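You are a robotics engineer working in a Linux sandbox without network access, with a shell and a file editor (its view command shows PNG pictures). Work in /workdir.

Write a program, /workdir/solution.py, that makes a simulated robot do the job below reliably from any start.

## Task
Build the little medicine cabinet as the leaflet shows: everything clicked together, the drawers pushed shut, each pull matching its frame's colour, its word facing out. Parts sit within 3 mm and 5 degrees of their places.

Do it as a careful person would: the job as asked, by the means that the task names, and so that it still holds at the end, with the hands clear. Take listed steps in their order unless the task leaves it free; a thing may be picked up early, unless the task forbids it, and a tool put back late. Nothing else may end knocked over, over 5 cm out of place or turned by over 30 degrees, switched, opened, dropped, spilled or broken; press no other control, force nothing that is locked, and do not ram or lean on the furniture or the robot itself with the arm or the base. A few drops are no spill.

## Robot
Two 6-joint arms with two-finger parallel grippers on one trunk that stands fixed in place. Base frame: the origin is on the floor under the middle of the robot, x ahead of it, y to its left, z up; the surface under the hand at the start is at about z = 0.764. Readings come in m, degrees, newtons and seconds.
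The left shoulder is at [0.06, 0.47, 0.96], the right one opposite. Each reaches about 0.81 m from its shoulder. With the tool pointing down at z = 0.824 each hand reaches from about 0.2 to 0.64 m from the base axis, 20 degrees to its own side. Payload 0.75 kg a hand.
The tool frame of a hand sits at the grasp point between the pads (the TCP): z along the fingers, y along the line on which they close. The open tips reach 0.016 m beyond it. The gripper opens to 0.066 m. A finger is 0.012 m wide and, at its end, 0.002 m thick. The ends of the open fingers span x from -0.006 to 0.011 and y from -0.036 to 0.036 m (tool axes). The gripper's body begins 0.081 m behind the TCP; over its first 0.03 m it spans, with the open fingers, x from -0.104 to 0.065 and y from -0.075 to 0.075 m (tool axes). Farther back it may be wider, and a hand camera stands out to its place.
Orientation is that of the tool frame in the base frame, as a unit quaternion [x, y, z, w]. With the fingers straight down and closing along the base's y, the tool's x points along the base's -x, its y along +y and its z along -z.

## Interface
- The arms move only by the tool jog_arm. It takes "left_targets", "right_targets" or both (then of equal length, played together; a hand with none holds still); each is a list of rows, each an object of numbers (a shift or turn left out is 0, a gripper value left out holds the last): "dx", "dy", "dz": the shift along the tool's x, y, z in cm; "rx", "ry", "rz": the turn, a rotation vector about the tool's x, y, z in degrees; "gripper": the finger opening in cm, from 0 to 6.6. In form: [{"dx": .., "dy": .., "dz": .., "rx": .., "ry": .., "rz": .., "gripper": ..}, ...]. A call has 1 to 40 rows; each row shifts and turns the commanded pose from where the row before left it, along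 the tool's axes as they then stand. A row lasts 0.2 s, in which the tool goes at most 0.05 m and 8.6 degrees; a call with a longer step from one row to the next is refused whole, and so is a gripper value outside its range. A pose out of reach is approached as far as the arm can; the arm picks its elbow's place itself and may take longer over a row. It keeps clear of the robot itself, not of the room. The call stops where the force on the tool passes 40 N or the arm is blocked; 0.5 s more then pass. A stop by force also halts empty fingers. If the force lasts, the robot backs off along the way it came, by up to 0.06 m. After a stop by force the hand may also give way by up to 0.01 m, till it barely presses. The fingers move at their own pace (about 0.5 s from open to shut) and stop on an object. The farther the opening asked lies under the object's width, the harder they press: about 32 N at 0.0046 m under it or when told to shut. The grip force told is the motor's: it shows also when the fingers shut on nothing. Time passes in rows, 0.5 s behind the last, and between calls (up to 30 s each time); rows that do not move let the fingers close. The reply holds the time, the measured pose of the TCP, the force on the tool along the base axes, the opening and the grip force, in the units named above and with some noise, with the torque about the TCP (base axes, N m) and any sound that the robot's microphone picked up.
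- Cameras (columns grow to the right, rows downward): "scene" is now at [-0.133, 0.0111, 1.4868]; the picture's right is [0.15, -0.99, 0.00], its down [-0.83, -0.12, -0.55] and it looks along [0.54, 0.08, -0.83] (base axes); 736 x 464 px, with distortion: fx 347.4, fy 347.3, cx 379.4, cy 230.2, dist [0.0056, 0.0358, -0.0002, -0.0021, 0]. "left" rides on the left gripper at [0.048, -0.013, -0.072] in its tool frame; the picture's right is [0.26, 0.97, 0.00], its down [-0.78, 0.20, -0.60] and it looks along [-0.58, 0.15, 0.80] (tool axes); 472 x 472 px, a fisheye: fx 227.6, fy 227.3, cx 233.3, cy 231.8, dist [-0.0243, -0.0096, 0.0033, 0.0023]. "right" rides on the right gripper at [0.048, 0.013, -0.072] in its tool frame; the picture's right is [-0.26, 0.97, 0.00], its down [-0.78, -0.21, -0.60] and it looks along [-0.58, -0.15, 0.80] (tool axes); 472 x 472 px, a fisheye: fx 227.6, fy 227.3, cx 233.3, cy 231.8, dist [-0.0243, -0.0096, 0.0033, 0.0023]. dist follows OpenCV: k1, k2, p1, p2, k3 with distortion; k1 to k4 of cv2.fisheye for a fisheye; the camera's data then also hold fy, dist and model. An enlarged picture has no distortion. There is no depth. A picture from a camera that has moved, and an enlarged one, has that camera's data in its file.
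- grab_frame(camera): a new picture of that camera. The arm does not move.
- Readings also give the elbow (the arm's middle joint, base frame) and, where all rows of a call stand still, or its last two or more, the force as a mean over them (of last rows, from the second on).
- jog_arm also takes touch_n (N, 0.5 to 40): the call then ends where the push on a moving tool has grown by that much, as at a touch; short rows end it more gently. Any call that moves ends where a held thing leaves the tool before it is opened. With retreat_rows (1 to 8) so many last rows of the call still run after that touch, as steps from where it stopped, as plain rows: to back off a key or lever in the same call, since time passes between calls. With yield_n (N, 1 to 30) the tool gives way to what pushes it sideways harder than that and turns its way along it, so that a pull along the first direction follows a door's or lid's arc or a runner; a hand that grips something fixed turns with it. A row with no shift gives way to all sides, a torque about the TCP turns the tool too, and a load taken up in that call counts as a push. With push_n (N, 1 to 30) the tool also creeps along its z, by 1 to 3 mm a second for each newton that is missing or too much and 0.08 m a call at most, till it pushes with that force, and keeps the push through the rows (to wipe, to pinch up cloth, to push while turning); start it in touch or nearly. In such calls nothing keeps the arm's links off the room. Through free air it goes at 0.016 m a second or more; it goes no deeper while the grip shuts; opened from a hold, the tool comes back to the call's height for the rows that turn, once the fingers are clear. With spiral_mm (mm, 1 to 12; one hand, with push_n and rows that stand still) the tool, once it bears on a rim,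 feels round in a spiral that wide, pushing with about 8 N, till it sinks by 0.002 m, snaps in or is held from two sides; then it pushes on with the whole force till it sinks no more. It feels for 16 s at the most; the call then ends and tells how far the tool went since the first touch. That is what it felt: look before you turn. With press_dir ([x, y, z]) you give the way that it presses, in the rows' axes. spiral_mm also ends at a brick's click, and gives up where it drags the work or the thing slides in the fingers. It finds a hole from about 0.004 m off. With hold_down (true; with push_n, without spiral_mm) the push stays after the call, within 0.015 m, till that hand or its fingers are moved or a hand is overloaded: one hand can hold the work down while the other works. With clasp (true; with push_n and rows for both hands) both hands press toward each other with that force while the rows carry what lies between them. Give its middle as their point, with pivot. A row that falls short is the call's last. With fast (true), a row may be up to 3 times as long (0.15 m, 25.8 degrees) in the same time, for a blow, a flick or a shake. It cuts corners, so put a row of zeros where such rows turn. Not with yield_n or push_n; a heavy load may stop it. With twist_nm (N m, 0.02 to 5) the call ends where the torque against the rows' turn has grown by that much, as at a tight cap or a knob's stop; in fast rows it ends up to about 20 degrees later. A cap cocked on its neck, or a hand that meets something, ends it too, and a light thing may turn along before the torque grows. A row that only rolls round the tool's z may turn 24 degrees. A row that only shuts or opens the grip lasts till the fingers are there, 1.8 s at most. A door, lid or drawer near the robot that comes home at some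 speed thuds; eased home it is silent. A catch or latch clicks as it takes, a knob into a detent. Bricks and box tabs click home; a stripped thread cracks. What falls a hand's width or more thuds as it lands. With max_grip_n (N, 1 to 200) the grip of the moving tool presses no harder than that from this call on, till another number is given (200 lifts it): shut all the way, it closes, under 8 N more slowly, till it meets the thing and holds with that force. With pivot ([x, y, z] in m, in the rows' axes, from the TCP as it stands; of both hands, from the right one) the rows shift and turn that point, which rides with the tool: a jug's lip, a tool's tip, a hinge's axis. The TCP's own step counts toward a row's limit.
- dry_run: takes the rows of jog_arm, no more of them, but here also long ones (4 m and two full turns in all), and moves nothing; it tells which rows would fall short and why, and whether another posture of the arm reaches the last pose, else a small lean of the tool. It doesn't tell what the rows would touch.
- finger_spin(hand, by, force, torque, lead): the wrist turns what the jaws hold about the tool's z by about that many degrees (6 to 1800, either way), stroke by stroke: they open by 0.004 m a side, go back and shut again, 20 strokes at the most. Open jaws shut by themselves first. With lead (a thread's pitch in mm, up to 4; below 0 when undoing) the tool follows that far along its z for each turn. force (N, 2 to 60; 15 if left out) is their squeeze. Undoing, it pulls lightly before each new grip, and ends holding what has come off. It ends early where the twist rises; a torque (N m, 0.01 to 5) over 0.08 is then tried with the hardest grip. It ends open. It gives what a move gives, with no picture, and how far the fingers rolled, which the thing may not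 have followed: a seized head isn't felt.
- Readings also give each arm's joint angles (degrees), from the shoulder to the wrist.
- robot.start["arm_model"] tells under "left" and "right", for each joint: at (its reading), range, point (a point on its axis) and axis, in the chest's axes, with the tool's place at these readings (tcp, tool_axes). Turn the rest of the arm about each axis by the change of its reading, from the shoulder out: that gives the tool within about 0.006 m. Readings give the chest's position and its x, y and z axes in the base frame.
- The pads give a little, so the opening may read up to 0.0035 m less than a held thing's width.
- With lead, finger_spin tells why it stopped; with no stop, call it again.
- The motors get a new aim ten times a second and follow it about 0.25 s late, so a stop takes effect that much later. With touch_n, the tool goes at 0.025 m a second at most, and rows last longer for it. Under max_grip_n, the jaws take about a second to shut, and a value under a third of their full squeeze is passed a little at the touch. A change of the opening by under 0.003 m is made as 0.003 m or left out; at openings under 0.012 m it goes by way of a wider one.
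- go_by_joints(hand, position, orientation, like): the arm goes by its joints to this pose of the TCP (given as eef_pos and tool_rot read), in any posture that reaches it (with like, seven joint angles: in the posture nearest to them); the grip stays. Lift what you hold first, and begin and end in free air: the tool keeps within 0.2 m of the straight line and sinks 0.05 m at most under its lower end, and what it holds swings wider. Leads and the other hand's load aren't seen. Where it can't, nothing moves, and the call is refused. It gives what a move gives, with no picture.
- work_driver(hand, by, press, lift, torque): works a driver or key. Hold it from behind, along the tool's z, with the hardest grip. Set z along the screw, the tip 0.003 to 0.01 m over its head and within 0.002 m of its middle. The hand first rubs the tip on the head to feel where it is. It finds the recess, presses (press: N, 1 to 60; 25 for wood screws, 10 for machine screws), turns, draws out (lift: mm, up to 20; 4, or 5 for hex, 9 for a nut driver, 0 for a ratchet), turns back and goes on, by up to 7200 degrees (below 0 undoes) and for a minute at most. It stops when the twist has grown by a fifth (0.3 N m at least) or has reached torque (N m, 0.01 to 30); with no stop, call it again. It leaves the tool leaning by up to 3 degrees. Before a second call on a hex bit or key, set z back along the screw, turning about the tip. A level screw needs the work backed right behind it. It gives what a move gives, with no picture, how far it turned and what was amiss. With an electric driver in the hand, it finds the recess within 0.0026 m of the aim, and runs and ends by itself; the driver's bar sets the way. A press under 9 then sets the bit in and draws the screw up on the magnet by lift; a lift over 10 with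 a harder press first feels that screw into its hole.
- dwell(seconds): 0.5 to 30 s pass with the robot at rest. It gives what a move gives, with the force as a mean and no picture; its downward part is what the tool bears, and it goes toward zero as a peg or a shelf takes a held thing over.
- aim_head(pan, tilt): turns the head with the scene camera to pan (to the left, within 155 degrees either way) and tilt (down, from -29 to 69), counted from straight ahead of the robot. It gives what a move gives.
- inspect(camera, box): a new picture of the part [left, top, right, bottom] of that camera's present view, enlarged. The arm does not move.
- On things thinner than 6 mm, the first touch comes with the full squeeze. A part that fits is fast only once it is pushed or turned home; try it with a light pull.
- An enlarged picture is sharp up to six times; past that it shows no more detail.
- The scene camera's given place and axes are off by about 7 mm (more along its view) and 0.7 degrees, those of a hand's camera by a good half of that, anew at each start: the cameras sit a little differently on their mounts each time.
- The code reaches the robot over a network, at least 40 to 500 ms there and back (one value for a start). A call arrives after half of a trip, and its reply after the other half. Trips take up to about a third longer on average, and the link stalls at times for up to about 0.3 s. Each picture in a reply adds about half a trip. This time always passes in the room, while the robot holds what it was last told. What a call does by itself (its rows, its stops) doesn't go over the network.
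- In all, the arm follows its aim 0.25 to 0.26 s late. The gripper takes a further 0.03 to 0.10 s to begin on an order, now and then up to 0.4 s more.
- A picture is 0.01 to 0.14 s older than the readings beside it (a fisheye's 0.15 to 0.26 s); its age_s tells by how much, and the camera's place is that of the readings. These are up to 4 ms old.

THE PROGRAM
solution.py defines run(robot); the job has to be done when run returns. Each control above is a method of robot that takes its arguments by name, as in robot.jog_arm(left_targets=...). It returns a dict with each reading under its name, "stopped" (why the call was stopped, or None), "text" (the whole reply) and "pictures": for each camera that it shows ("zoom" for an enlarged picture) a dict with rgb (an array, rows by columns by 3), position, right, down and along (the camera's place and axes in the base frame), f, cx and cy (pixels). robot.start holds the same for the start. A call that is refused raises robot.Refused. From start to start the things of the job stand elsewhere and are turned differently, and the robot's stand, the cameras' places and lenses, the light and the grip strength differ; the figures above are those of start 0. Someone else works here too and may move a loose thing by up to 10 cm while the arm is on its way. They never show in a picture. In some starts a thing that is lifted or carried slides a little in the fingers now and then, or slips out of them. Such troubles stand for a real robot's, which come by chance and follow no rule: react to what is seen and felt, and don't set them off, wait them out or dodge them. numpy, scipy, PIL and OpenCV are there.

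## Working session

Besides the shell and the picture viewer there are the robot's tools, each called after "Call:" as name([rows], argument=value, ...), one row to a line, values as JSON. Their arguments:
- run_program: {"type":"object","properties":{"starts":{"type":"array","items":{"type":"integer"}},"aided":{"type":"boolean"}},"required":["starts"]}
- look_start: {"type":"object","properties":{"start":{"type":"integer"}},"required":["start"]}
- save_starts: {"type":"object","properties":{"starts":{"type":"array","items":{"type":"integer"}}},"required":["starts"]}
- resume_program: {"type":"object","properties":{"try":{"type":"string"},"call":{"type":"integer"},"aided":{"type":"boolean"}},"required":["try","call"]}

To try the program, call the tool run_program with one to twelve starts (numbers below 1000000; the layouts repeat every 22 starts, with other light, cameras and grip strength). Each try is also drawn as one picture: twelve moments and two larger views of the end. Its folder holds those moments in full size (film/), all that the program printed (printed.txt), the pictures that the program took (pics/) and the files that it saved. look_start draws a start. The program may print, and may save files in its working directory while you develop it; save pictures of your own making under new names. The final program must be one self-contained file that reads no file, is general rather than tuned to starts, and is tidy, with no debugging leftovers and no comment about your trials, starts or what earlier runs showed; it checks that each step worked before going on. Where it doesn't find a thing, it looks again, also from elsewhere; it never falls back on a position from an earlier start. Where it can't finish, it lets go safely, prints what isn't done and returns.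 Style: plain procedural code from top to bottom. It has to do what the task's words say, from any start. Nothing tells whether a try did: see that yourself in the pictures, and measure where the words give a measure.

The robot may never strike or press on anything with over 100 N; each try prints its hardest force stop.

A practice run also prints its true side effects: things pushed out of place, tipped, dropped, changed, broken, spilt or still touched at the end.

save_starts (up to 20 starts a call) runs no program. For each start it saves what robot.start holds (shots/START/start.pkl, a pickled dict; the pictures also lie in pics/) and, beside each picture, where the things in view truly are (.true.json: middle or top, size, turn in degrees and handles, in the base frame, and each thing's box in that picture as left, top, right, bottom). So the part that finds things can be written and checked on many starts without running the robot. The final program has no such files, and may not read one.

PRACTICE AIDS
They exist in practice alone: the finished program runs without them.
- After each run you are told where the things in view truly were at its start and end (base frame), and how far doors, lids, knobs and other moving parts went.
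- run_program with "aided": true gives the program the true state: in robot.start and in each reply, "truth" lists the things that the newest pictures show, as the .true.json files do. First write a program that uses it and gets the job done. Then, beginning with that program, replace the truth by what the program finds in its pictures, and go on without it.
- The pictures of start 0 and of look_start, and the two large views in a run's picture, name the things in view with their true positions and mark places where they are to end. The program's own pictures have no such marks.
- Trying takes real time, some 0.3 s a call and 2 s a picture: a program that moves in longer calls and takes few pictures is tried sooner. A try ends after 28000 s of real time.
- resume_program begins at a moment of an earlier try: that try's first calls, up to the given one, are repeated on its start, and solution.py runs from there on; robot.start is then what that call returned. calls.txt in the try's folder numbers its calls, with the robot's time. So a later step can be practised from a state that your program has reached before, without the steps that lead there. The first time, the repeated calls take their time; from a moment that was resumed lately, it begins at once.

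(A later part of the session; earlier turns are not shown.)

```bash
cd /workdir; cat src/a_geom.py src/b_shapes.py src/c_see.py
```

```text
from functools import cache
from types import SimpleNamespace

import cv2
import numpy as np
from scipy.optimize import least_squares
from scipy.spatial import ConvexHull
from scipy.spatial.transform import Rotation

# Lengths are in mm and angles in degrees; poses are 4 x 4 matrices.
X, Y, Z = np.eye(3)
inv = np.linalg.inv
norm = np.linalg.norm


# ---------------------------------------------------------------- poses

def turn(vector):
    return Rotation.from_rotvec(vector, degrees=True).as_matrix()


def turn_vector(matrix):
    return Rotation.from_matrix(matrix[:3, :3]).as_rotvec(degrees=True)


def pose(position=(0, 0, 0), rotation=np.eye(3)):
    result = np.eye(4)
    result[:3, :3] = rotation
    result[:3, 3] = position
    return result


def shift(x=0, y=0, z=0):
    return pose((x, y, z))


def spin(vector):
    return pose(rotation=turn(vector))


def apply(frame, points):
    return np.asarray(points, float) @ frame[:3, :3].T + frame[:3, 3]


def unit(vectors):
    return vectors / np.maximum(norm(vectors, axis=-1, keepdims=True), 1e-12)


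def gap_between(a, b):
    """Shift and turn that lead from pose a to pose b, along a's axes."""
    step = inv(a) @ b
    return np.r_[step[:3, 3], turn_vector(step)]


def moved(frame, gap):
    return frame @ pose(gap[:3], turn(gap[3:]))


def carried(frame):
    """Turns a small gap along the axes of `frame` into one along the axes that `frame` is given in."""
    rotation, lever = frame[:3, :3], np.cross(np.eye(3), frame[:3, 3])
    return np.block([[rotation, np.radians(lever @ rotation)], [0 * rotation, rotation]])


def heading(frame):
    return np.degrees(np.arctan2(frame[1, 0] - frame[0, 1], frame[0, 0] + frame[1, 1]))


# ---------------------------------------------------------------- shapes of the parts
# A part's x points to the cabinet's back, its y to the left and its z up.

def block(x, y, z):
    return [(a, b, c) for a in x for b in y for c in z]


def post(y, rings, x=0.0):
    angles = np.radians(np.arange(0, 360, 18))
    return [(x + r * np.cos(a), y + r * np.sin(a), z) for r, z in rings for a in angles]


def make_shape(colour, pieces, spacing):
    """Convex pieces (corners, edge radius) -> their planes, and samples of the outer edges."""
    solids, samples = [], []
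    for corners, radius in pieces:
        hull = ConvexHull(np.array(corners, float))
        planes = hull.equations
        solids.append(np.unique(planes.round(5) + 0.0, axis=0))
        for face, neighbours in enumerate(hull.neighbors):
            for k, other in enumerate(neighbours):
                if other < face or planes[face, :3] @ planes[other, :3] > 0.9999:
                    continue
                a, b = hull.points[np.delete(hull.simplices[face], k)]
                count = max(1, round(norm(b - a) / spacing))
                for s in (np.arange(count) + 0.5) / count:
                    samples.append(np.r_[a + s * (b - a), unit(b - a), planes[face, :3], planes[other, :3], radius])
    samples = np.array(samples)
    point, along, first = samples[:, 0:3], samples[:, 3:6], samples[:, 6:9]
    angles = np.radians(np.arange(7.5, 360, 15))[:, None, None]
    ring = np.cos(angles) * first + np.sin(angles) * np.cross(along, first)
    probes = point + 0.1 * ring
    filled = np.any([(probes @ s[:, :3].T + s[:, 3] < 0).all(-1) for s in solids], axis=0)
    count = filled.sum(0)
    smooth = (first * samples[:, 9:12]).sum(1) > 0.9
    keep = (count < 22) & ((count != 12) | smooth)
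    samples[count >= 12, 12] = 0
    outward = unit((ring * ~filled[..., None]).sum(0))
    samples = np.c_[samples, outward, smooth][keep]
    return {"solids": solids, "colours": [colour] * len(solids), "edges": samples,
            "corners": [np.array(corners, float) for corners, _ in pieces]}


def frame_shape(colour):
    """Origin: the middle of the rim."""
    pieces = [block((-58, 58), (side * 52, side * 56), (-46.5, 0)) for side in (-1, 1)]
    pieces += [block((54, 58), (-52, 52), (-46.5, 0)),
               block((-58, -54), (-52, 52), (-6, 0)),
               block((-58, 58), (-56, 56), (-49.6, -46.5))]
    return make_shape(colour, [(piece, 1.0) for piece in pieces], 4)


def top_shape():
    """Origin: the middle of the face that rests on the upper frame."""
    pieces = [(block((-58, 58), (side * 51.7, side * 56), (2.5, 16)), 0.6) for side in (-1, 1)]
    pieces += [(block((side * 53.7, side * 58), (-51.7, 51.7), (2.5, 16)), 0.6) for side in (-1, 1)]
    pieces += [(block((-58, 58), (-56, 56), (0.2, 2.5)), 0.6)]
    pieces += [(post(side * 28, [(3.7, 2.5), (3.7, 11.2), (3, 12.2)]), 0) for side in (-1, 1)]
    return make_shape("white", pieces, 4)


def drawer_shape():
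    """Origin: the middle of the front's lower edge, on its inner face."""
    pieces = [(block((-3.3, 0), (-55, 55), (0, 42)), 0.6),
              (block((-23, -3.3), (-20, 20), (0.6, 3.5)), 0.6),
              (block((0, 107.3), (-48.2, 48.2), (0, 3)), 0),
              (block((107.3, 110.2), (-48.2, 48.2), (3, 33.3)), 0)]
    pieces += [(block((0, 106.5), (side * 48.2, side * 51), (0, 36.7)) + block([110.2], [side * 48.2], (0, 36.7)), 0)
               for side in (-1, 1)]
    pieces += [(post(side * 11, [(3, 3.5), (3, 7), (2.2, 12.1)], -14), 0) for side in (-1, 1)]
    return make_shape("white", pieces, 4)


def handle_shape():
    """Origin: between the feet."""
    pieces = [(block((-7.5, 7.5), (-38, 38), (29.2, 42)), 2.3)]
    pieces += [(post(side * 28, [(7.85, 0), (7.85, 31)]), 0) for side in (-1, 1)]
    return make_shape("red", pieces, 2)


def pull_shape(colour):
    """Origin: between the holes. The word is on the front."""
    return make_shape(colour, [(block((-8, 8), (-21, 21), (0, 21.2)), 0.9)], 1.2)


def finger_shape(opening):
    """The fingers' ends in the tool's frame."""
    outline = [(-1, 0, 16), (9, 0, 16), (-1, 1.6, 16), (9, 1.6, 16),
               (-13.6, 3.4, -20), (16.6, 3.4, -20), (16, 17.3, -20), (-13.6, 17.3, -20)]
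    pieces = [([(x, side * (opening / 2 + y), z) for x, y, z in outline], 0) for side in (-1, 1)]
    shape = make_shape("black", pieces, 1.0)
    shape["edges"] = shape["edges"][shape["edges"][:, 2] > -12]
    return shape


@cache
def hand_shape(opening):
    """The fingers and, with a margin round them, the rail, wrist and cameras, in the tool's frame."""
    tip = block((-1, 9), (0, 2), [16]) + block((-14, 17), (0, 18), [-20])
    root = tip[4:] + block((-25, 25), (0, 31), [-55]) + block((-22, 22), (-10, 20), [-81])
    pieces = [[(x, side * (opening / 2 + y), z) for x, y, z in piece] for piece in (tip, root) for side in (-1, 1)]
    pieces += [block((-29, 29), (-80, 80), (-115, -76)),
               block((-36, 36), (-38, 38), (-225, -115)),
               block((-108, -29), (-28, 28), (-140, -89)),
               block((29, 67), (-28, 28), (-100, -64))]
    return make_shape("black", [(piece, 0) for piece in pieces], 7)


def join(parts):
    """One shape from several (shape, pose) pairs."""
    whole = {"solids": [], "colours": [], "edges": [], "corners": []}
    for shape, place in parts:
        whole["solids"] += [planes @ inv(place) for planes in shape["solids"]]
        whole["colours"] += shape["colours"]
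        whole["corners"] += [apply(place, corners) for corners in shape["corners"]]
        edges = shape["edges"].copy()
        for i in (0, 3, 6, 9, 13):
            edges[:, i:i + 3] = edges[:, i:i + 3] @ place[:3, :3].T
        edges[:, :3] += place[:3, 3]
        whole["edges"].append(edges)
    whole["edges"] = np.concatenate(whole["edges"])
    return whole


def middle_of(shape):
    corners = np.concatenate(shape["corners"])
    return (corners.min(0) + corners.max(0)) / 2


def around(shape, place, margin):
    """Corners of a box round the shape."""
    corners = np.concatenate(shape["corners"])
    return apply(place, block(*zip(corners.min(0) - margin, corners.max(0) + margin)))


# ---------------------------------------------------------------- pictures

def camera_pose(picture):
    axes = np.c_[picture["right"], picture["down"], picture["along"]]
    return pose(np.array(picture["position"]) * 1000, Rotation.from_matrix(axes).as_matrix())


def project(picture, points):
    """Pixels of points given in the camera's frame."""
    x, y, z = np.moveaxis(np.asarray(points, float), -1, 0)
    if picture.get("model") == "fisheye":
        k = picture["dist"]
        r = np.maximum(np.hypot(x, y), 1e-9)
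        t = np.arctan2(r, z)
        s = np.minimum(t, 1.3) ** 2
        scale = t * (1 + s * (k[0] + s * (k[1] + s * (k[2] + s * k[3])))) / r
        a, b = x * scale, y * scale
    else:
        a, b = x / np.maximum(z, 1), y / np.maximum(z, 1)
        if "dist" in picture:
            k = picture["dist"]
            s = a * a + b * b
            scale = 1 + s * (k[0] + s * (k[1] + s * k[4]))
            a, b = (a * scale + 2 * k[2] * a * b + k[3] * (s + 2 * a * a),
                    b * scale + k[2] * (s + 2 * b * b) + 2 * k[3] * a * b)
    return np.stack([picture["cx"] + picture["f"] * a, picture["cy"] + picture.get("fy", picture["f"]) * b], -1)


def sample(image, pixels):
    grid = pixels.astype(np.float32).reshape(len(pixels), -1, 2)
    values = cv2.remap(image, grid, None, cv2.INTER_LINEAR, borderMode=cv2.BORDER_REPLICATE)
    return values.reshape(pixels.shape[:-1] + image.shape[2:])


def first_hit(solids, eye, points):
    """For rays from the eye through the points: where they first meet a solid (1 = at the point), and which."""
    rays = points - eye
    nearest, which = np.full(len(points), np.inf), np.full(len(points), -1)
    for index, planes in enumerate(solids):
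        slope = rays @ planes[:, :3].T
        where = -(planes[:, :3] @ eye + planes[:, 3]) / np.where(np.abs(slope) < 1e-9, 1e-9, slope)
        enter = np.where(slope < 0, where, -np.inf).max(1)
        leave = np.where(slope >= 0, where, np.inf).min(1)
        hit = (enter < leave) & (enter > 0) & (enter < nearest)
        nearest[hit], which[hit] = enter[hit], index
    return nearest, which


def visible_edges(shape, place, screens=()):
    """Edge samples seen from the camera: points, directions, and the piece to either side of each."""
    eye = inv(place)[:3, 3]
    edges = shape["edges"]
    point, along, first, second = (edges[:, i:i + 3] for i in (0, 3, 6, 9))
    radius, outward, smooth = edges[:, 12:13], edges[:, 13:16], edges[:, 16] > 0
    ray = unit(point - eye)
    outline = (first * ray).sum(1) * (second * ray).sum(1) < 0
    across = unit(np.cross(along, ray))
    across *= np.sign((across * outward).sum(1, keepdims=True) + 1e-9)
    keep = (outline | ~smooth) & (np.abs((along * ray).sum(1)) < 0.97)
    keep &= first_hit(shape["solids"], eye, point + 0.15 * outward)[0] > 1
    for other, other_place in screens:
        to_other = inv(other_place) @ place
        keep &= first_hit(other["solids"], apply(to_other, eye), apply(to_other, point + outward))[0] > 1
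    rounded = point + radius * (np.where(outline[:, None], across, unit(first + second)) - first - second)
    inner = first_hit(shape["solids"], eye, (point - 0.6 * across)[keep])[1]
    outer = first_hit(shape["solids"], eye, (point + 0.6 * across)[keep])[1]
    return rounded[keep], along[keep], across[keep], inner, outer, np.flatnonzero(keep)


def ramp(values, low, high):
    return np.clip((values - low) / (high - low), 0, 1)


def colour_maps(picture):
    """How much each pixel looks like each colour of the kit, like the board and like the black hand."""
    if "maps" not in picture:
        rgb = cv2.GaussianBlur(picture["rgb"].astype(np.float32), (0, 0), 0.8)
        logs = np.log(rgb + 5)
        a, b = logs[..., 0] - logs[..., 1], logs[..., 2] - logs[..., 1]
        bright = rgb.max(2)
        grey = ramp(np.abs(a), 0.3, 0.15) * ramp(np.abs(b), 0.35, 0.2)
        picture["maps"] = {
            "blue": ramp(b - a, 0.3, 0.6) * ramp(b, 0.1, 0.3),
            "green": ramp(a, -0.15, -0.4) * ramp(b, -0.15, -0.35),
            "yellow": ramp(b, -0.7, -1.0) * ramp(a, -0.15, 0) * ramp(a, 0.6, 0.45),
            "red": ramp(a, 0.45, 0.8) * ramp(b, 0.45, 0.25),
            "white": ramp(a - b, 0.42, 0.28) * ramp(b, 0.45, 0.25) * ramp(a, -0.4, -0.2) * ramp(bright, 45, 70),
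            "wood": ramp(a - b, 0.25, 0.35) * ramp(b, -0.9, -0.7) * ramp(a, -0.05, 0.03) * ramp(a, 0.5, 0.4),
            "black": grey * ramp(bright, 65, 50),
            "smooth": rgb}
    return picture["maps"]


def tones(rgb):
    """Brightness and hue on a scale that does not change with the light."""
    logs = np.log(rgb + 5)
    return np.concatenate([np.log(rgb.mean(-1, keepdims=True) + 20), 0.5 * (logs[..., ::2] - logs[..., 1:2])], -1)


def edge_evidence(picture, shape, place, screens, reach):
    """For each edge sample: how its pixel moves with the pose, and the evidence of an edge across it."""
    maps = colour_maps(picture)
    points, along, across, inner, outer, index = visible_edges(shape, place, screens)
    seen = apply(place, points)
    pixel = project(picture, seen)
    moves = np.stack([project(picture, seen + 0.1 * axis) - pixel for axis in place[:3, :3].T], -1) * 10
    tangent = unit(np.einsum("nij,nj->ni", moves, along))
    normal = tangent[:, ::-1] * (1, -1)
    normal *= np.sign(np.einsum("ni,nij,nj->n", normal, moves, across))[:, None]
    slope = np.einsum("ni,nij->nj", normal, moves)
    slopes = np.c_[slope, np.radians(np.cross(points - middle_of(shape), slope))]
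    height, width = picture["rgb"].shape[:2]
    keep = (pixel > 3).all(1) & (pixel < (width - 4, height - 4)).all(1) & (seen[:, 2] > 10) & (inner >= 0)
    if "black" in shape["colours"]:
        keep &= outer < 0
    if keep.sum() < 12:
        return None
    pixel, tangent, normal, inner, outer = (v[keep] for v in (pixel, tangent, normal, inner, outer))
    offsets = np.arange(-reach - 3, reach + 4)
    line = pixel[:, None] + offsets[:, None] * normal[:, None]
    strips = [sample(maps["smooth"], line + step * tangent[:, None]) for step in (-3, 0, 3)]
    profile = np.mean(strips, axis=0)
    steep = norm(profile[:, 2:] - profile[:, :-2], axis=2)
    crest = (steep / np.maximum(cv2.dilate(steep, np.ones((1, 5), np.uint8)), 1e-6)) ** 4
    rise = norm(tones(profile[:, 2:]) - tones(profile[:, :-2]), axis=2) / 2
    slant = norm(tones(strips[2]) - tones(strips[0]), axis=2)[:, 1:-1] / 6
    rise = cv2.dilate(np.maximum(rise - 1.5 * slant, 0), np.ones((1, 3), np.uint8))
    evidence = (crest * rise ** 2 / (rise ** 2 + 0.012 ** 2) * (0.6 + 0.4 * np.tanh(rise / 0.06)))[:, 2:-2]
    colours = np.array(shape["colours"] + ["none"])
    free = 1 - sample(maps["black"], line) * ("black" not in shape["colours"])
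    for colour in set(shape["colours"]):
        member = sample(maps[colour], line)
        inside, outside = colours[inner] == colour, colours[outer] == colour
        evidence[inside] *= 0.1 + 0.9 * member[inside, :-6]
        evidence[outside] *= 0.1 + 0.9 * member[outside, 6:]
        rim = inside & (outer < 0)
        evidence[rim] *= 1 - 0.6 * member[rim, 6:]
    clear = free[:, :-6] * free[:, 6:]
    evidence *= np.where((outer < 0)[:, None], 0.3 + 0.7 * clear, clear)
    return slopes[keep], evidence, clear[:, reach], pixel, normal, index[keep]


def fit_shape(picture, shape, guess, spread, screens=(), trust=None):
    """Pose of a shape in the camera's frame from its edges.

    spread: how far the guess may be off, as (mm, degrees) or per axis of the shape.
    Returns the pose, the share of its edges that were found, and the error's covariance.
    """
    spread = np.repeat(spread, 6 // len(spread)).astype(float)
    middle = pose(middle_of(shape))
    place, share, hessian = guess, 0.0, np.diag(spread ** -2)
    scale = picture["f"] / max(norm((guess @ middle)[:3, 3]), 60)
    size = norm(np.ptp(np.concatenate(shape["corners"]), axis=0)) / 2
    width = (spread[:3].max() + np.radians(spread[3:].max()) * size * 0.5) * scale
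    prior = np.diag((spread if trust is None else np.repeat(trust, 6 // len(trust))) ** -2.0)
    random = np.random.default_rng(0)
    for stage in (1, 0.4, 0.15, 0, 0):
        reach = int(np.clip(2 * stage * width, 7, 110))
        found = edge_evidence(picture, shape, place, screens, reach)
        if found is None:
            return guess, 0.0, np.diag(spread ** 2)
        slopes, evidence, clear = found[:3]
        offsets = np.arange(-reach, reach + 1)
        drift = gap_between(guess @ middle, place @ middle)
        rows = np.arange(len(slopes))
        steps = np.zeros((1, 6))
        blur = max(stage * width / 6, 1.0)
        if stage * width > 2:
            table = cv2.GaussianBlur(cv2.dilate(evidence, np.ones((1, 2 * int(blur / 2) + 1), np.uint8)),
                                     (2 * int(2 * blur) + 1, 1), blur / 1.5)
            tries = random.normal(size=(2500, 6)) * spread * stage * random.uniform(0.2, 1, (2500, 1))
            columns = np.clip(np.rint(tries @ slopes.T).astype(int), -reach, reach) + reach
            steps = np.r_[steps, tries[np.argsort(-table[rows, columns].sum(1))[:7]]]
        best = None
        for step in steps:
            for sigma in np.geomspace(1.5 * blur, max(blur / 3, 1.0), 7):
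                expected = slopes @ step
                weight = evidence * np.exp(-0.5 * ((offsets - expected[:, None]) / sigma) ** 2)
                total = weight.sum(1)
                target = (weight @ offsets) / np.maximum(total, 1e-9)
                weighted = slopes.T * (total / (total + 0.3)) / (4 + sigma ** 2)
                matrix = weighted @ slopes + prior
                step = step + np.linalg.solve(matrix, 1.5 * weighted @ (target - expected) - prior @ (drift + step))
            score = weight.max(1).sum() - 2 * (drift + step) @ prior @ (drift + step)
            if best is None or score > best[0]:
                best = score, step, matrix, weight.max(1)
        _, step, hessian, support = best
        place = place @ middle @ pose(step[:3], turn(step[3:])) @ inv(middle)
        share = (support > 0.2).sum() / max(clear.sum(), 0.35 * len(clear))
    return place, share, inv(hessian)


def silhouettes(picture, shape, place, scale=1.0):
    """Masks of the shape's colours as the camera would see them."""
    height, width = picture["rgb"].shape[:2]
    labels = np.zeros((round(height * scale), round(width * scale)), np.uint8)
    names = sorted(set(shape["colours"]))
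    pieces = [(apply(place, corners), colour) for corners, colour in zip(shape["corners"], shape["colours"])]
    for corners, colour in sorted(pieces, key=lambda piece: -norm(piece[0].mean(0))):
        if corners[:, 2].min() > 5:
            pixels = np.clip(project(picture, corners) * scale, -3000, 3000)
            cv2.fillConvexPoly(labels, cv2.convexHull(np.int32(pixels * 8)), names.index(colour) + 1, shift=3)
    return {name: (labels == index + 1).astype(np.float32) for index, name in enumerate(names)}


def centre_by_colour(picture, shape, guess, reach):
    """Turns a guess about the camera till it lies on its colours, by up to `reach` mm.

    Returns it and how well the colours match (0 to 1).
    """
    middle = apply(guess, middle_of(shape))
    per_mm = picture["f"] / norm(middle)
    scale = min(1.0, 1.0 / per_mm, 40 / (reach * per_mm))
    pad = int(reach * per_mm * scale) + 1
    maps = colour_maps(picture)
    hidden = maps["black"] * ("black" not in shape["colours"])
    score, area = 0, 1e-6
    for colour, mask in silhouettes(picture, shape, guess, scale).items():
        signed = cv2.resize(2 * maps[colour] - 1 + hidden, mask.shape[::-1], interpolation=cv2.INTER_AREA)
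        band = 2 * int(max(1, 3 * per_mm * scale)) + 1
        template = 1.5 * mask - 0.5 * cv2.dilate(mask, np.ones((band, band), np.uint8))
        score = score + cv2.matchTemplate(np.pad(signed, pad), template, cv2.TM_CCORR)
        area += np.abs(template).sum()
    score = score / area - 0.03 * (np.hypot(*np.mgrid[-pad:pad + 1, -pad:pad + 1]) / pad) ** 2
    best = np.unravel_index(score.argmax(), score.shape)
    wanted = (np.array(best[::-1]) - pad) / scale
    moves = np.stack([project(picture, middle + axis) - project(picture, middle) for axis in (X, Y, Z)], -1)
    step = np.linalg.lstsq(np.r_[moves, [unit(middle)]], np.r_[wanted, 0], rcond=None)[0]
    return spin(np.degrees(np.cross(unit(middle), step) / norm(middle))) @ guess, score.max()
```

```bash
cd /workdir; cat src/d_arm.py src/e_move.py src/f_look.py src/g_find.py
```

```text
# ---------------------------------------------------------------- the arms' geometry

UPPER_ARM, UPPER_ARM_BEND, FOREARM, HAND_LENGTH = 305.85, 11.23, 300.0, 199.7
LOW = np.array([-150, -90, 18, -165, 8, -168])
HIGH = np.array([150, 68, 168, 165, 122, 168])
SHOULDER = {"left": np.array([60.0, 470, 960]), "right": np.array([60.0, -470, 960])}


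def about(axis, degrees):
    c, s = np.cos(np.radians(degrees)), np.sin(np.radians(degrees))
    i, j = (2, 0) if axis == "y" else (0, 1)
    matrix = np.zeros(np.shape(degrees) + (3, 3)) + np.eye(3)
    matrix[..., i, i], matrix[..., i, j], matrix[..., j, i], matrix[..., j, j] = c, -s, s, c
    return matrix


def arm_points(hand, q):
    """Elbow, wrist and the tool's pose at these joint angles."""
    base = about("z", q[0])
    elbow = SHOULDER[hand] + base @ about("y", q[1] + UPPER_ARM_BEND)[:, 2] * UPPER_ARM
    forearm = base @ about("y", q[1] + q[2])
    wrist = elbow + forearm[:, 2] * FOREARM
    axes = forearm @ about("z", q[3]) @ about("y", q[4]) @ about("z", q[5])
    return elbow, wrist, pose(wrist + axes[:, 2] * HAND_LENGTH, axes)


def tool_at(hand, q):
    return arm_points(hand, q)[2]


def joints_for(hand, tools):
    """Joint angles for one or many tool poses. Towards a pose that is too far, the arm is stretched out."""
    x, y, z = np.moveaxis(tools[..., :3, 3] - tools[..., :3, 2] * HAND_LENGTH - SHOULDER[hand], -1, 0)
    bend = np.arccos(np.clip((x * x + y * y + z * z - UPPER_ARM ** 2 - FOREARM ** 2) / (2 * UPPER_ARM * FOREARM), -1, 1))
    lift = np.arctan2(np.hypot(x, y), z) - np.arctan2(FOREARM * np.sin(bend), UPPER_ARM + FOREARM * np.cos(bend))
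    waist, lift, bend = np.degrees([np.arctan2(y, x), lift, bend])
    m = np.swapaxes(about("z", waist) @ about("y", lift + bend), -1, -2) @ tools[..., :3, :3]
    wrist = np.degrees([np.arctan2(m[..., 1, 2], m[..., 0, 2]), np.arccos(np.clip(m[..., 2, 2], -1, 1)),
                        np.arctan2(m[..., 2, 1], -m[..., 2, 0])])
    return np.stack([waist, lift - UPPER_ARM_BEND, bend + UPPER_ARM_BEND, *wrist], -1)


def within_limits(q, margin=0):
    return ((q >= LOW + margin) & (q <= HIGH - margin)).all(-1)


def jacobian(hand, q):
    """Shift (mm) and turn (degrees) of the tool along the base axes for each degree of each joint."""
    here = tool_at(hand, q)
    nudged = [tool_at(hand, q + 0.01 * step) for step in np.eye(6)]
    return 100 * np.array([np.r_[(m - here)[:3, 3], turn_vector(m @ inv(here))] for m in nudged]).T


# ---------------------------------------------------------------- moving

class Stuck(Exception):
    """A step of the job cannot be done."""


state = SimpleNamespace()
STIFFNESS = np.radians([43, 265, 227, 10.4, 37, 10.4])
SAG = np.array([0, 0.4, 0, 0.5, 0, -0.1])
PLAY = np.array([0.25, 0.85, 0.65, 0.3, 0.35, 0.35])


def take_readings(reply):
    state.reply = reply
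    for hand in SHOULDER:
        if hand + "_eef_pos" in reply:
            axes = Rotation.from_quat(reply[hand + "_tool_rot"]).as_matrix()
            state.read[hand] = pose(np.array(reply[hand + "_eef_pos"]) * 1000, axes)
            state.joints[hand] = joints_for(hand, state.read[hand])
            state.gap[hand] = reply[hand + "_finger_gap"] * 1000
            state.force[hand] = np.array(reply[hand + "_wrist_force"])
    return reply


def begin(robot):
    state.robot, state.read, state.joints, state.gap, state.force = robot, {}, {}, {}, {}
    take_readings(robot.start)
    state.aim = dict(state.joints)
    state.lens = {name: dict(picture) for name, picture in robot.start["pictures"].items()}
    state.told_mount = {hand: inv(state.read[hand]) @ camera_pose(state.lens[hand]) for hand in SHOULDER}
    state.mount = dict(state.told_mount)
    state.errors = {hand: np.zeros(9) for hand in SHOULDER}
    state.sightings = {hand: [] for hand in SHOULDER}
    state.held = {hand: None for hand in SHOULDER}
    state.unsure_aim, state.snapped = set(), False
    state.parts, state.board, state.built = make_parts(), None, []


def true_tool(hand, q, errors=None):
    """Where the tool truly is when the joints read q."""
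    errors = state.errors[hand] if errors is None else errors
    return pose(errors[6:]) @ tool_at(hand, q + errors[:6])


def tool(hand):
    return true_tool(hand, state.joints[hand])


def joints_to(hand, targets):
    """The readings at which the tool truly has these poses."""
    errors = state.errors[hand]
    return joints_for(hand, pose(-errors[6:]) @ targets) - errors[:6]


def joint_path(hand, start, goal, step=35, angle=7):
    length = norm((tool_at(hand, goal) - tool_at(hand, start))[:3, 3])
    count = int(np.ceil(max(length / step, np.abs(goal - start).max() / angle, 1)))
    return [start + s * (goal - start) for s in np.arange(1, count + 1) / count]


def straight_path(hand, start, goal, step=35, angle=7):
    """Joint angles along a straight line of the tool, where the arm can follow one."""
    swung = joint_path(hand, start, goal, step, angle)
    places = np.linspace(tool_at(hand, start)[:3, 3], tool_at(hand, goal)[:3, 3], len(swung) + 1)[1:]
    path = joints_for(hand, np.array([pose(place, tool_at(hand, q)[:3, :3]) for place, q in zip(places, swung)]))
    return list(path) if within_limits(path, -3).all() and np.abs(path - swung).max() < 40 else swung


def follow(hand, path, opening=None, **options):
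    """Moves the aim through a list of joint angles."""
    rows, aims = [], [state.aim[hand]]
    for q in path:
        size = gap_between(tool_at(hand, aims[-1]), tool_at(hand, q))
        for part in np.linspace(aims[-1], q, int(max(norm(size[:3]) / 42, norm(size[3:]) / 7.5)) + 2)[1:]:
            step = gap_between(tool_at(hand, aims[-1]), tool_at(hand, part)) * (0.1, 0.1, 0.1, 1, 1, 1)
            rows.append(dict(zip(("dx", "dy", "dz", "rx", "ry", "rz"), map(float, step))))
            aims.append(part)
    if opening is not None:
        rows[0]["gripper"] = opening / 10
    for first in range(0, len(rows), 40):
        reply = take_readings(state.robot.jog_arm(**{hand + "_targets": rows[first:first + 40]}, **options))
        state.aim[hand] = aims[min(first + 40, len(rows))]
        note("move", hand, rows[first:first + 40], aims[first:first + 41])
        state.snapped = state.snapped or any(sound in reply["text"] for sound in ("snap", "click"))
        if reply["stopped"]:
            state.aim[hand] = state.joints[hand]
            state.unsure_aim.add(hand)
            raise Stuck(f"the {hand} arm was stopped: {reply['stopped']}")


def set_grip(hand, opening, **options):
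    follow(hand, [state.aim[hand]], opening, **options)


def glide(hand, way, step=12, opening=None):
    """Shifts the aim along a straight line, as far as the arm reaches."""
    goal = np.clip(joints_to(hand, pose(way) @ true_tool(hand, state.aim[hand])), LOW, HIGH)
    follow(hand, straight_path(hand, state.aim[hand], goal, step) + [goal], opening)


def arrive(hand, target, back, step=4):
    """Brings the tool to a pose from the way `back`, allowing for the joints' friction.

    Every joint first takes up its play in the direction in which it is to move.
    """
    goal = joints_to(hand, target)
    run = joints_to(hand, pose(back) @ target) - goal
    side = np.where(run < 0, -1, 1)
    aim = goal - SAG - side * PLAY
    path = straight_path(hand, state.aim[hand], aim + run + side * (2 * PLAY + 0.3), 15)
    path += joint_path(hand, path[-1], aim + run, angle=0.8) + straight_path(hand, aim + run, aim, step)
    follow(hand, path + [aim])


# ---------------------------------------------------------------- looking

def photograph(camera, points=None):
    """A picture, enlarged round these points (in the camera's frame) where that helps."""
    if points is not None:
        lens = state.lens[camera]
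        size = np.array(lens["rgb"].shape[1::-1])
        pixels = np.clip(project(lens, points), 0, size - 1)
        half = max((np.ptp(pixels, axis=0) / size).max() / 2, 0.075) * size
        if half[0] < 0.37 * size[0] or camera == "scene":
            half = np.minimum(half, size / 2)
            centre = np.clip((pixels.min(0) + pixels.max(0)) / 2, half, size - half)
            box = [int(v) for v in np.r_[centre - half, centre + half]]
            return take_readings(state.robot.inspect(camera=camera, box=box))["pictures"]["zoom"]
    return take_readings(state.robot.grab_frame(camera=camera))["pictures"][camera]


def eye(camera):
    """True pose of a camera."""
    return state.head if camera == "scene" else tool(camera) @ state.mount[camera]


def look(camera, shape, guess, spread, screens=(), picture=None, trust=None, astray=0):
    """Pose of a shape as a camera sees it, the share of its edges that were found, and the error's covariance.

    astray: how far the shape may be from the guess, if that is more than its edges can be followed.
    """
    if picture is None:
        picture = photograph(camera, around(shape, inv(eye(camera)) @ guess, 4 + max(spread[0], astray)))
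    to_camera = inv(eye(camera))
    screens = [(other, to_camera @ place) for other, place in screens if in_front(to_camera, other, place, shape, guess)]
    starts = [to_camera @ guess]
    if astray:
        starts.append(centre_by_colour(picture, shape, starts[0], 1.5 * astray)[0])
    fits = [fit_shape(picture, shape, start, spread, screens, trust) for start in starts]
    place, share, covariance = max(fits, key=lambda fit: fit[1])
    note("look", camera, picture, shape, place, share, gap_between(starts[0], place), screens)
    return eye(camera) @ place, share, covariance


def in_front(to_camera, screen, screen_place, shape, place):
    """Whether one shape may hide some of another."""
    balls = []
    for corners in (around(screen, to_camera @ screen_place, 0), around(shape, to_camera @ place, 0)):
        centre = corners.mean(0)
        balls.append((centre, np.arcsin(min(1, norm(corners[0] - centre) / norm(centre)))))
    (a, half_a), (b, half_b) = balls
    return np.arccos(np.clip(unit(a) @ unit(b), -1, 1)) < half_a + half_b


def find_mount(hand):
    """Finds where the camera sits on the hand from the open fingers in its picture."""
    fingers = finger_shape(state.gap[hand])
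    guess = inv(state.told_mount[hand])
    picture = photograph(hand, apply(guess, block((-10, 14), (-50, 50), (0, 20))))
    fits = [fit_shape(picture, fingers, guess @ shift(z=z), (5, 0.2)) for z in (0, -6, 6)]
    place, share, _ = max(fits, key=lambda fit: fit[1])
    note("mount", hand, picture, fingers, place, share, gap_between(guess, place))
    if share > 0.8:
        state.mount[hand] = inv(place)
    return share > 0.8


def learn_errors(hand):
    """Fits the joints' zero errors to all poses that the hand's camera was found to have."""
    def misfit(errors):
        gaps = [gap_between(camera @ inv(state.mount[hand]), true_tool(hand, q, errors)) / (2, 2, 2, 0.4, 0.4, 0.4)
                for q, camera in state.sightings[hand]]
        return np.r_[np.ravel(gaps), errors / (1.5, 1.5, 1.5, 2.5, 2.5, 2.5, 8, 8, 3)]

    state.errors[hand] = least_squares(misfit, state.errors[hand], loss="soft_l1", f_scale=2).x


# ---------------------------------------------------------------- finding the parts with the head's camera

BOARD = 773.0
WORK_AREA = block((200, 640), (-330, 660), (BOARD, BOARD + 50))
UPRIGHT, ON_FRONT, ON_BACK = np.eye(4), spin((0, -90, 0)), spin((0, 90, 0))
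RESTS = {"frame": [shift(z=55.3)], "top": [shift(z=5)], "drawer": [UPRIGHT],
         "handle": [UPRIGHT, shift(z=7.85) @ ON_FRONT],
         "pull": [shift(z=8) @ ON_FRONT, UPRIGHT, pose((0, 0, 21), turn((90, 0, 0)))]}
COLOURS = ("blue", "green", "yellow")


def make_parts():
    kit = [(colour + " frame", frame_shape(colour)) for colour in COLOURS]
    kit += [("top", top_shape()), ("handle", handle_shape())]
    kit += [(count + " drawer", drawer_shape()) for count in ("first", "second", "third")]
    kit += [(colour + " pull", pull_shape(colour)) for colour in COLOURS]
    return {name: SimpleNamespace(name=name, kind=name.split()[-1], shape=shape, place=None, grip=None) for name, shape in kit}


def on_plane(picture, pixels, height):
    """Points at this height that an enlarged picture of the head's camera shows at these pixels."""
    rays = np.c_[(np.atleast_2d(pixels) - (picture["cx"], picture["cy"])) / picture["f"], np.ones(len(np.atleast_2d(pixels)))]
    rays = rays @ state.head[:3, :3].T
    return state.head[:3, 3] + rays * (height - state.head[2, 3]) / rays[:, 2:]


def find_board(picture):
    """Corners of the wooden board."""
    wood = cv2.morphologyEx(np.uint8(colour_maps(picture)["wood"] > 0.5), cv2.MORPH_OPEN, np.ones((5, 5), np.uint8))
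    count, labels, stats, _ = cv2.connectedComponentsWithStats(cv2.morphologyEx(wood, cv2.MORPH_CLOSE, np.ones((9, 9), np.uint8)))
    if count < 2:
        raise Stuck("the kit's board is not in view")
    pixels = np.argwhere(labels == 1 + stats[1:, cv2.CC_STAT_AREA].argmax())[:, ::-1]
    corners = cv2.boxPoints(cv2.minAreaRect(np.float32(on_plane(picture, pixels, BOARD)[:, :2])))
    return np.c_[corners, np.full(4, BOARD)]


def inside_board(points):
    """How far points lie within the board's outline."""
    edges = unit(np.roll(state.board, -1, 0) - state.board)
    inward = np.cross(Z, edges)
    inward *= np.sign(inward[0] @ (state.board.mean(0) - state.board[0]))
    return (points @ inward.T - (state.board * inward).sum(1)).min(-1)


def resting_trust(place, across, upright):
    """How far a thing that rests on the board may be from a guess, along and about each of its own axes."""
    vertical = np.abs(place[2, :3]) > 0.7
    return np.r_[np.where(vertical, upright[0], across[0]), np.where(vertical, across[1], upright[1])]


def guesses_at(picture, part, pixel):
    """The poses in which the part's outline best covers a patch of its colour."""
    to_camera, middle = inv(state.head), middle_of(part.shape)
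    size = norm(np.ptp(around(part.shape, UPRIGHT, 0), axis=0))
    guesses = []
    for rest in RESTS[part.kind]:
        row = []
        for yaw in range(0, 180 if part.kind in ("top", "pull") else 360, 10):
            place = shift(z=BOARD) @ spin(yaw * Z) @ rest
            height = apply(place, middle)[2]
            place[:3, 3] += on_plane(picture, pixel, height)[0] - apply(place, middle)
            seen, score = centre_by_colour(picture, part.shape, to_camera @ place, 0.3 * size)
            place[:3, 3] += on_plane(picture, project(picture, apply(seen, middle)), height)[0] - apply(place, middle)
            row.append((score, place))
        scores = np.array([score for score, _ in row])
        guesses += [guess for k, guess in enumerate(row) if guess[0] >= scores.take(range(k - 3, k + 4), mode="wrap").max()]
    return [place for _, place in sorted(guesses, key=lambda guess: -guess[0])[:5]]


def search(parts):
    """Looks for parts all over the board. Those that are not found get no place."""
    for part in parts:
        part.place = None
    wide = photograph("scene", apply(inv(state.head), WORK_AREA))
    state.board = find_board(wide)
    height, width = wide["rgb"].shape[:2]
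    near = inside_board(on_plane(wide, np.argwhere(np.ones((height, width)))[:, ::-1], BOARD + 12)).reshape(height, width)
    per_mm = wide["f"] / norm(state.board.mean(0) - state.head[:3, 3])
    for kinds, radius, margin in ((("frame",), 35, 20), (("drawer", "top"), 35, 0), (("handle",), 8, 60), (("pull",), 6, 60)):
        for colour in sorted({part.shape["colours"][0] for part in parts if part.kind in kinds}):
            wanted = [part for part in parts if part.kind in kinds and part.shape["colours"][0] == colour]
            unexplained = colour_maps(wide)[colour] * (near > -margin)
            for _ in range(len(wanted) + 4):
                for shape, place in known_things():
                    for mask in silhouettes(wide, shape, inv(state.head) @ place).values():
                        unexplained = unexplained * (1 - cv2.dilate(mask, np.ones((5, 5), np.uint8)))
                _, strength, _, pixel = cv2.minMaxLoc(cv2.GaussianBlur(unexplained, (0, 0), radius * per_mm))
                missing = {part.kind: part for part in wanted[::-1] if part.place is None}
                if not missing or strength < 0.2:
                    break
                if not identify(wide, pixel, missing.values()):
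                    cv2.circle(unexplained, pixel, int(1.5 * radius * per_mm + 5), 0, -1)


def known_things(but=None):
    return [(part.shape, part.place) for part in state.parts.values() if part.place is not None and part is not but]


def identify(wide, pixel, parts):
    """Takes a close look at a patch of colour and gives the part that fits it its place."""
    guesses = [(part, guess) for part in parts for guess in guesses_at(wide, part, pixel)]
    part, guess = guesses[0]
    picture = photograph("scene", around(part.shape, inv(state.head) @ guess, 22))
    fits = []
    for part, guess in guesses:
        trust = resting_trust(guess, (20, 20), state.head_doubt)
        spread = resting_trust(guess, (5, 6), (3, 0.7))
        fits.append((*look("scene", part.shape, guess, spread, known_things(), picture, trust)[:2], part))
    place, share, part = max(fits, key=lambda fit: fit[1])
    if share > 0.6:
        part.place = right_way_round(picture, state.head, part, place)
    return share > 0.6


def right_way_round(picture, camera, part, place):
    """Of the poses in which a pull has the same outline, the one that its seam, holes and word show."""
    if part.kind != "pull":
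        return place
    middle = pose(middle_of(part.shape))
    spots = np.array(block(np.arange(-6, 6.1, 0.4), np.arange(-18, 18.1, 0.6), (-10.6, 10.6))
                     + block((-8, 8), np.arange(-18, 18.1, 0.6), np.arange(-8.4, 8.5, 0.4)))
    faces = np.where(np.abs(spots) == (8, 0.1, 10.6), np.sign(spots), 0)
    view = inv(camera) @ place @ middle
    pixels = project(picture, apply(view, spots))
    facing = (faces * unit(inv(view)[:3, 3] - spots)).sum(1)
    shade = -np.log(sample(picture["rgb"].astype(np.float32), pixels).sum(1) + 30)
    weight = np.where(facing > 0.2, facing, 0)
    for face in np.unique(faces, axis=0):
        on_face = (faces == face).all(1)
        shade[on_face] -= np.median(shade[on_face])
    options = []
    for flip in (UPRIGHT, spin(180 * X), spin(180 * Y), spin(180 * Z)):
        x, y, z = (apply(flip, spots) + middle[:3, 3]).T
        holes = (z < 0.1) & (np.abs(x) < 3) & (np.abs(np.abs(y) - 11) < 3)
        seam = np.exp(-((z - 9.5) / 0.6) ** 2)
        word = (x < -7.9) & (np.abs(z - 13.5) < 2.3) & (np.abs(y) < 16)
        misfit = np.clip(shade, -0.15, 0.6) - 0.5 * holes - 0.25 * seam - 0.35 * word
        options.append((weight @ misfit ** 2, place @ middle @ flip @ inv(middle)))
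    note("faces", sorted(round(cost / weight.sum() * 1000, 1) for cost, _ in options))
    return min(options, key=lambda option: option[0])[1]


def level_head():
    """Corrects the height and tilt of the head's camera so that the large parts stand level on the board."""
    large = [part for part in state.parts.values() if part.kind in ("frame", "top", "drawer") and part.place is not None]
    centre = state.board.mean(0)

    def correction(values):
        return pose(centre + values[0] * Z, turn((*values[1:], 0))) @ pose(-centre)

    def misfit(values):
        feet = [correction(values) @ part.place @ inv(RESTS[part.kind][0]) for part in large]
        return np.r_[np.ravel([(foot[2, 3] - BOARD, *(200 * foot[2, :2])) for foot in feet]), values / (10, 1, 1)]

    fix = correction(least_squares(misfit, np.zeros(3), loss="soft_l1").x)
    state.head, state.head_doubt = fix @ state.head, (0.7, 0.4)
    state.board = apply(fix, state.board) * (1, 1, 0) + BOARD * Z
    for part in large:
        part.place = fix @ part.place
```

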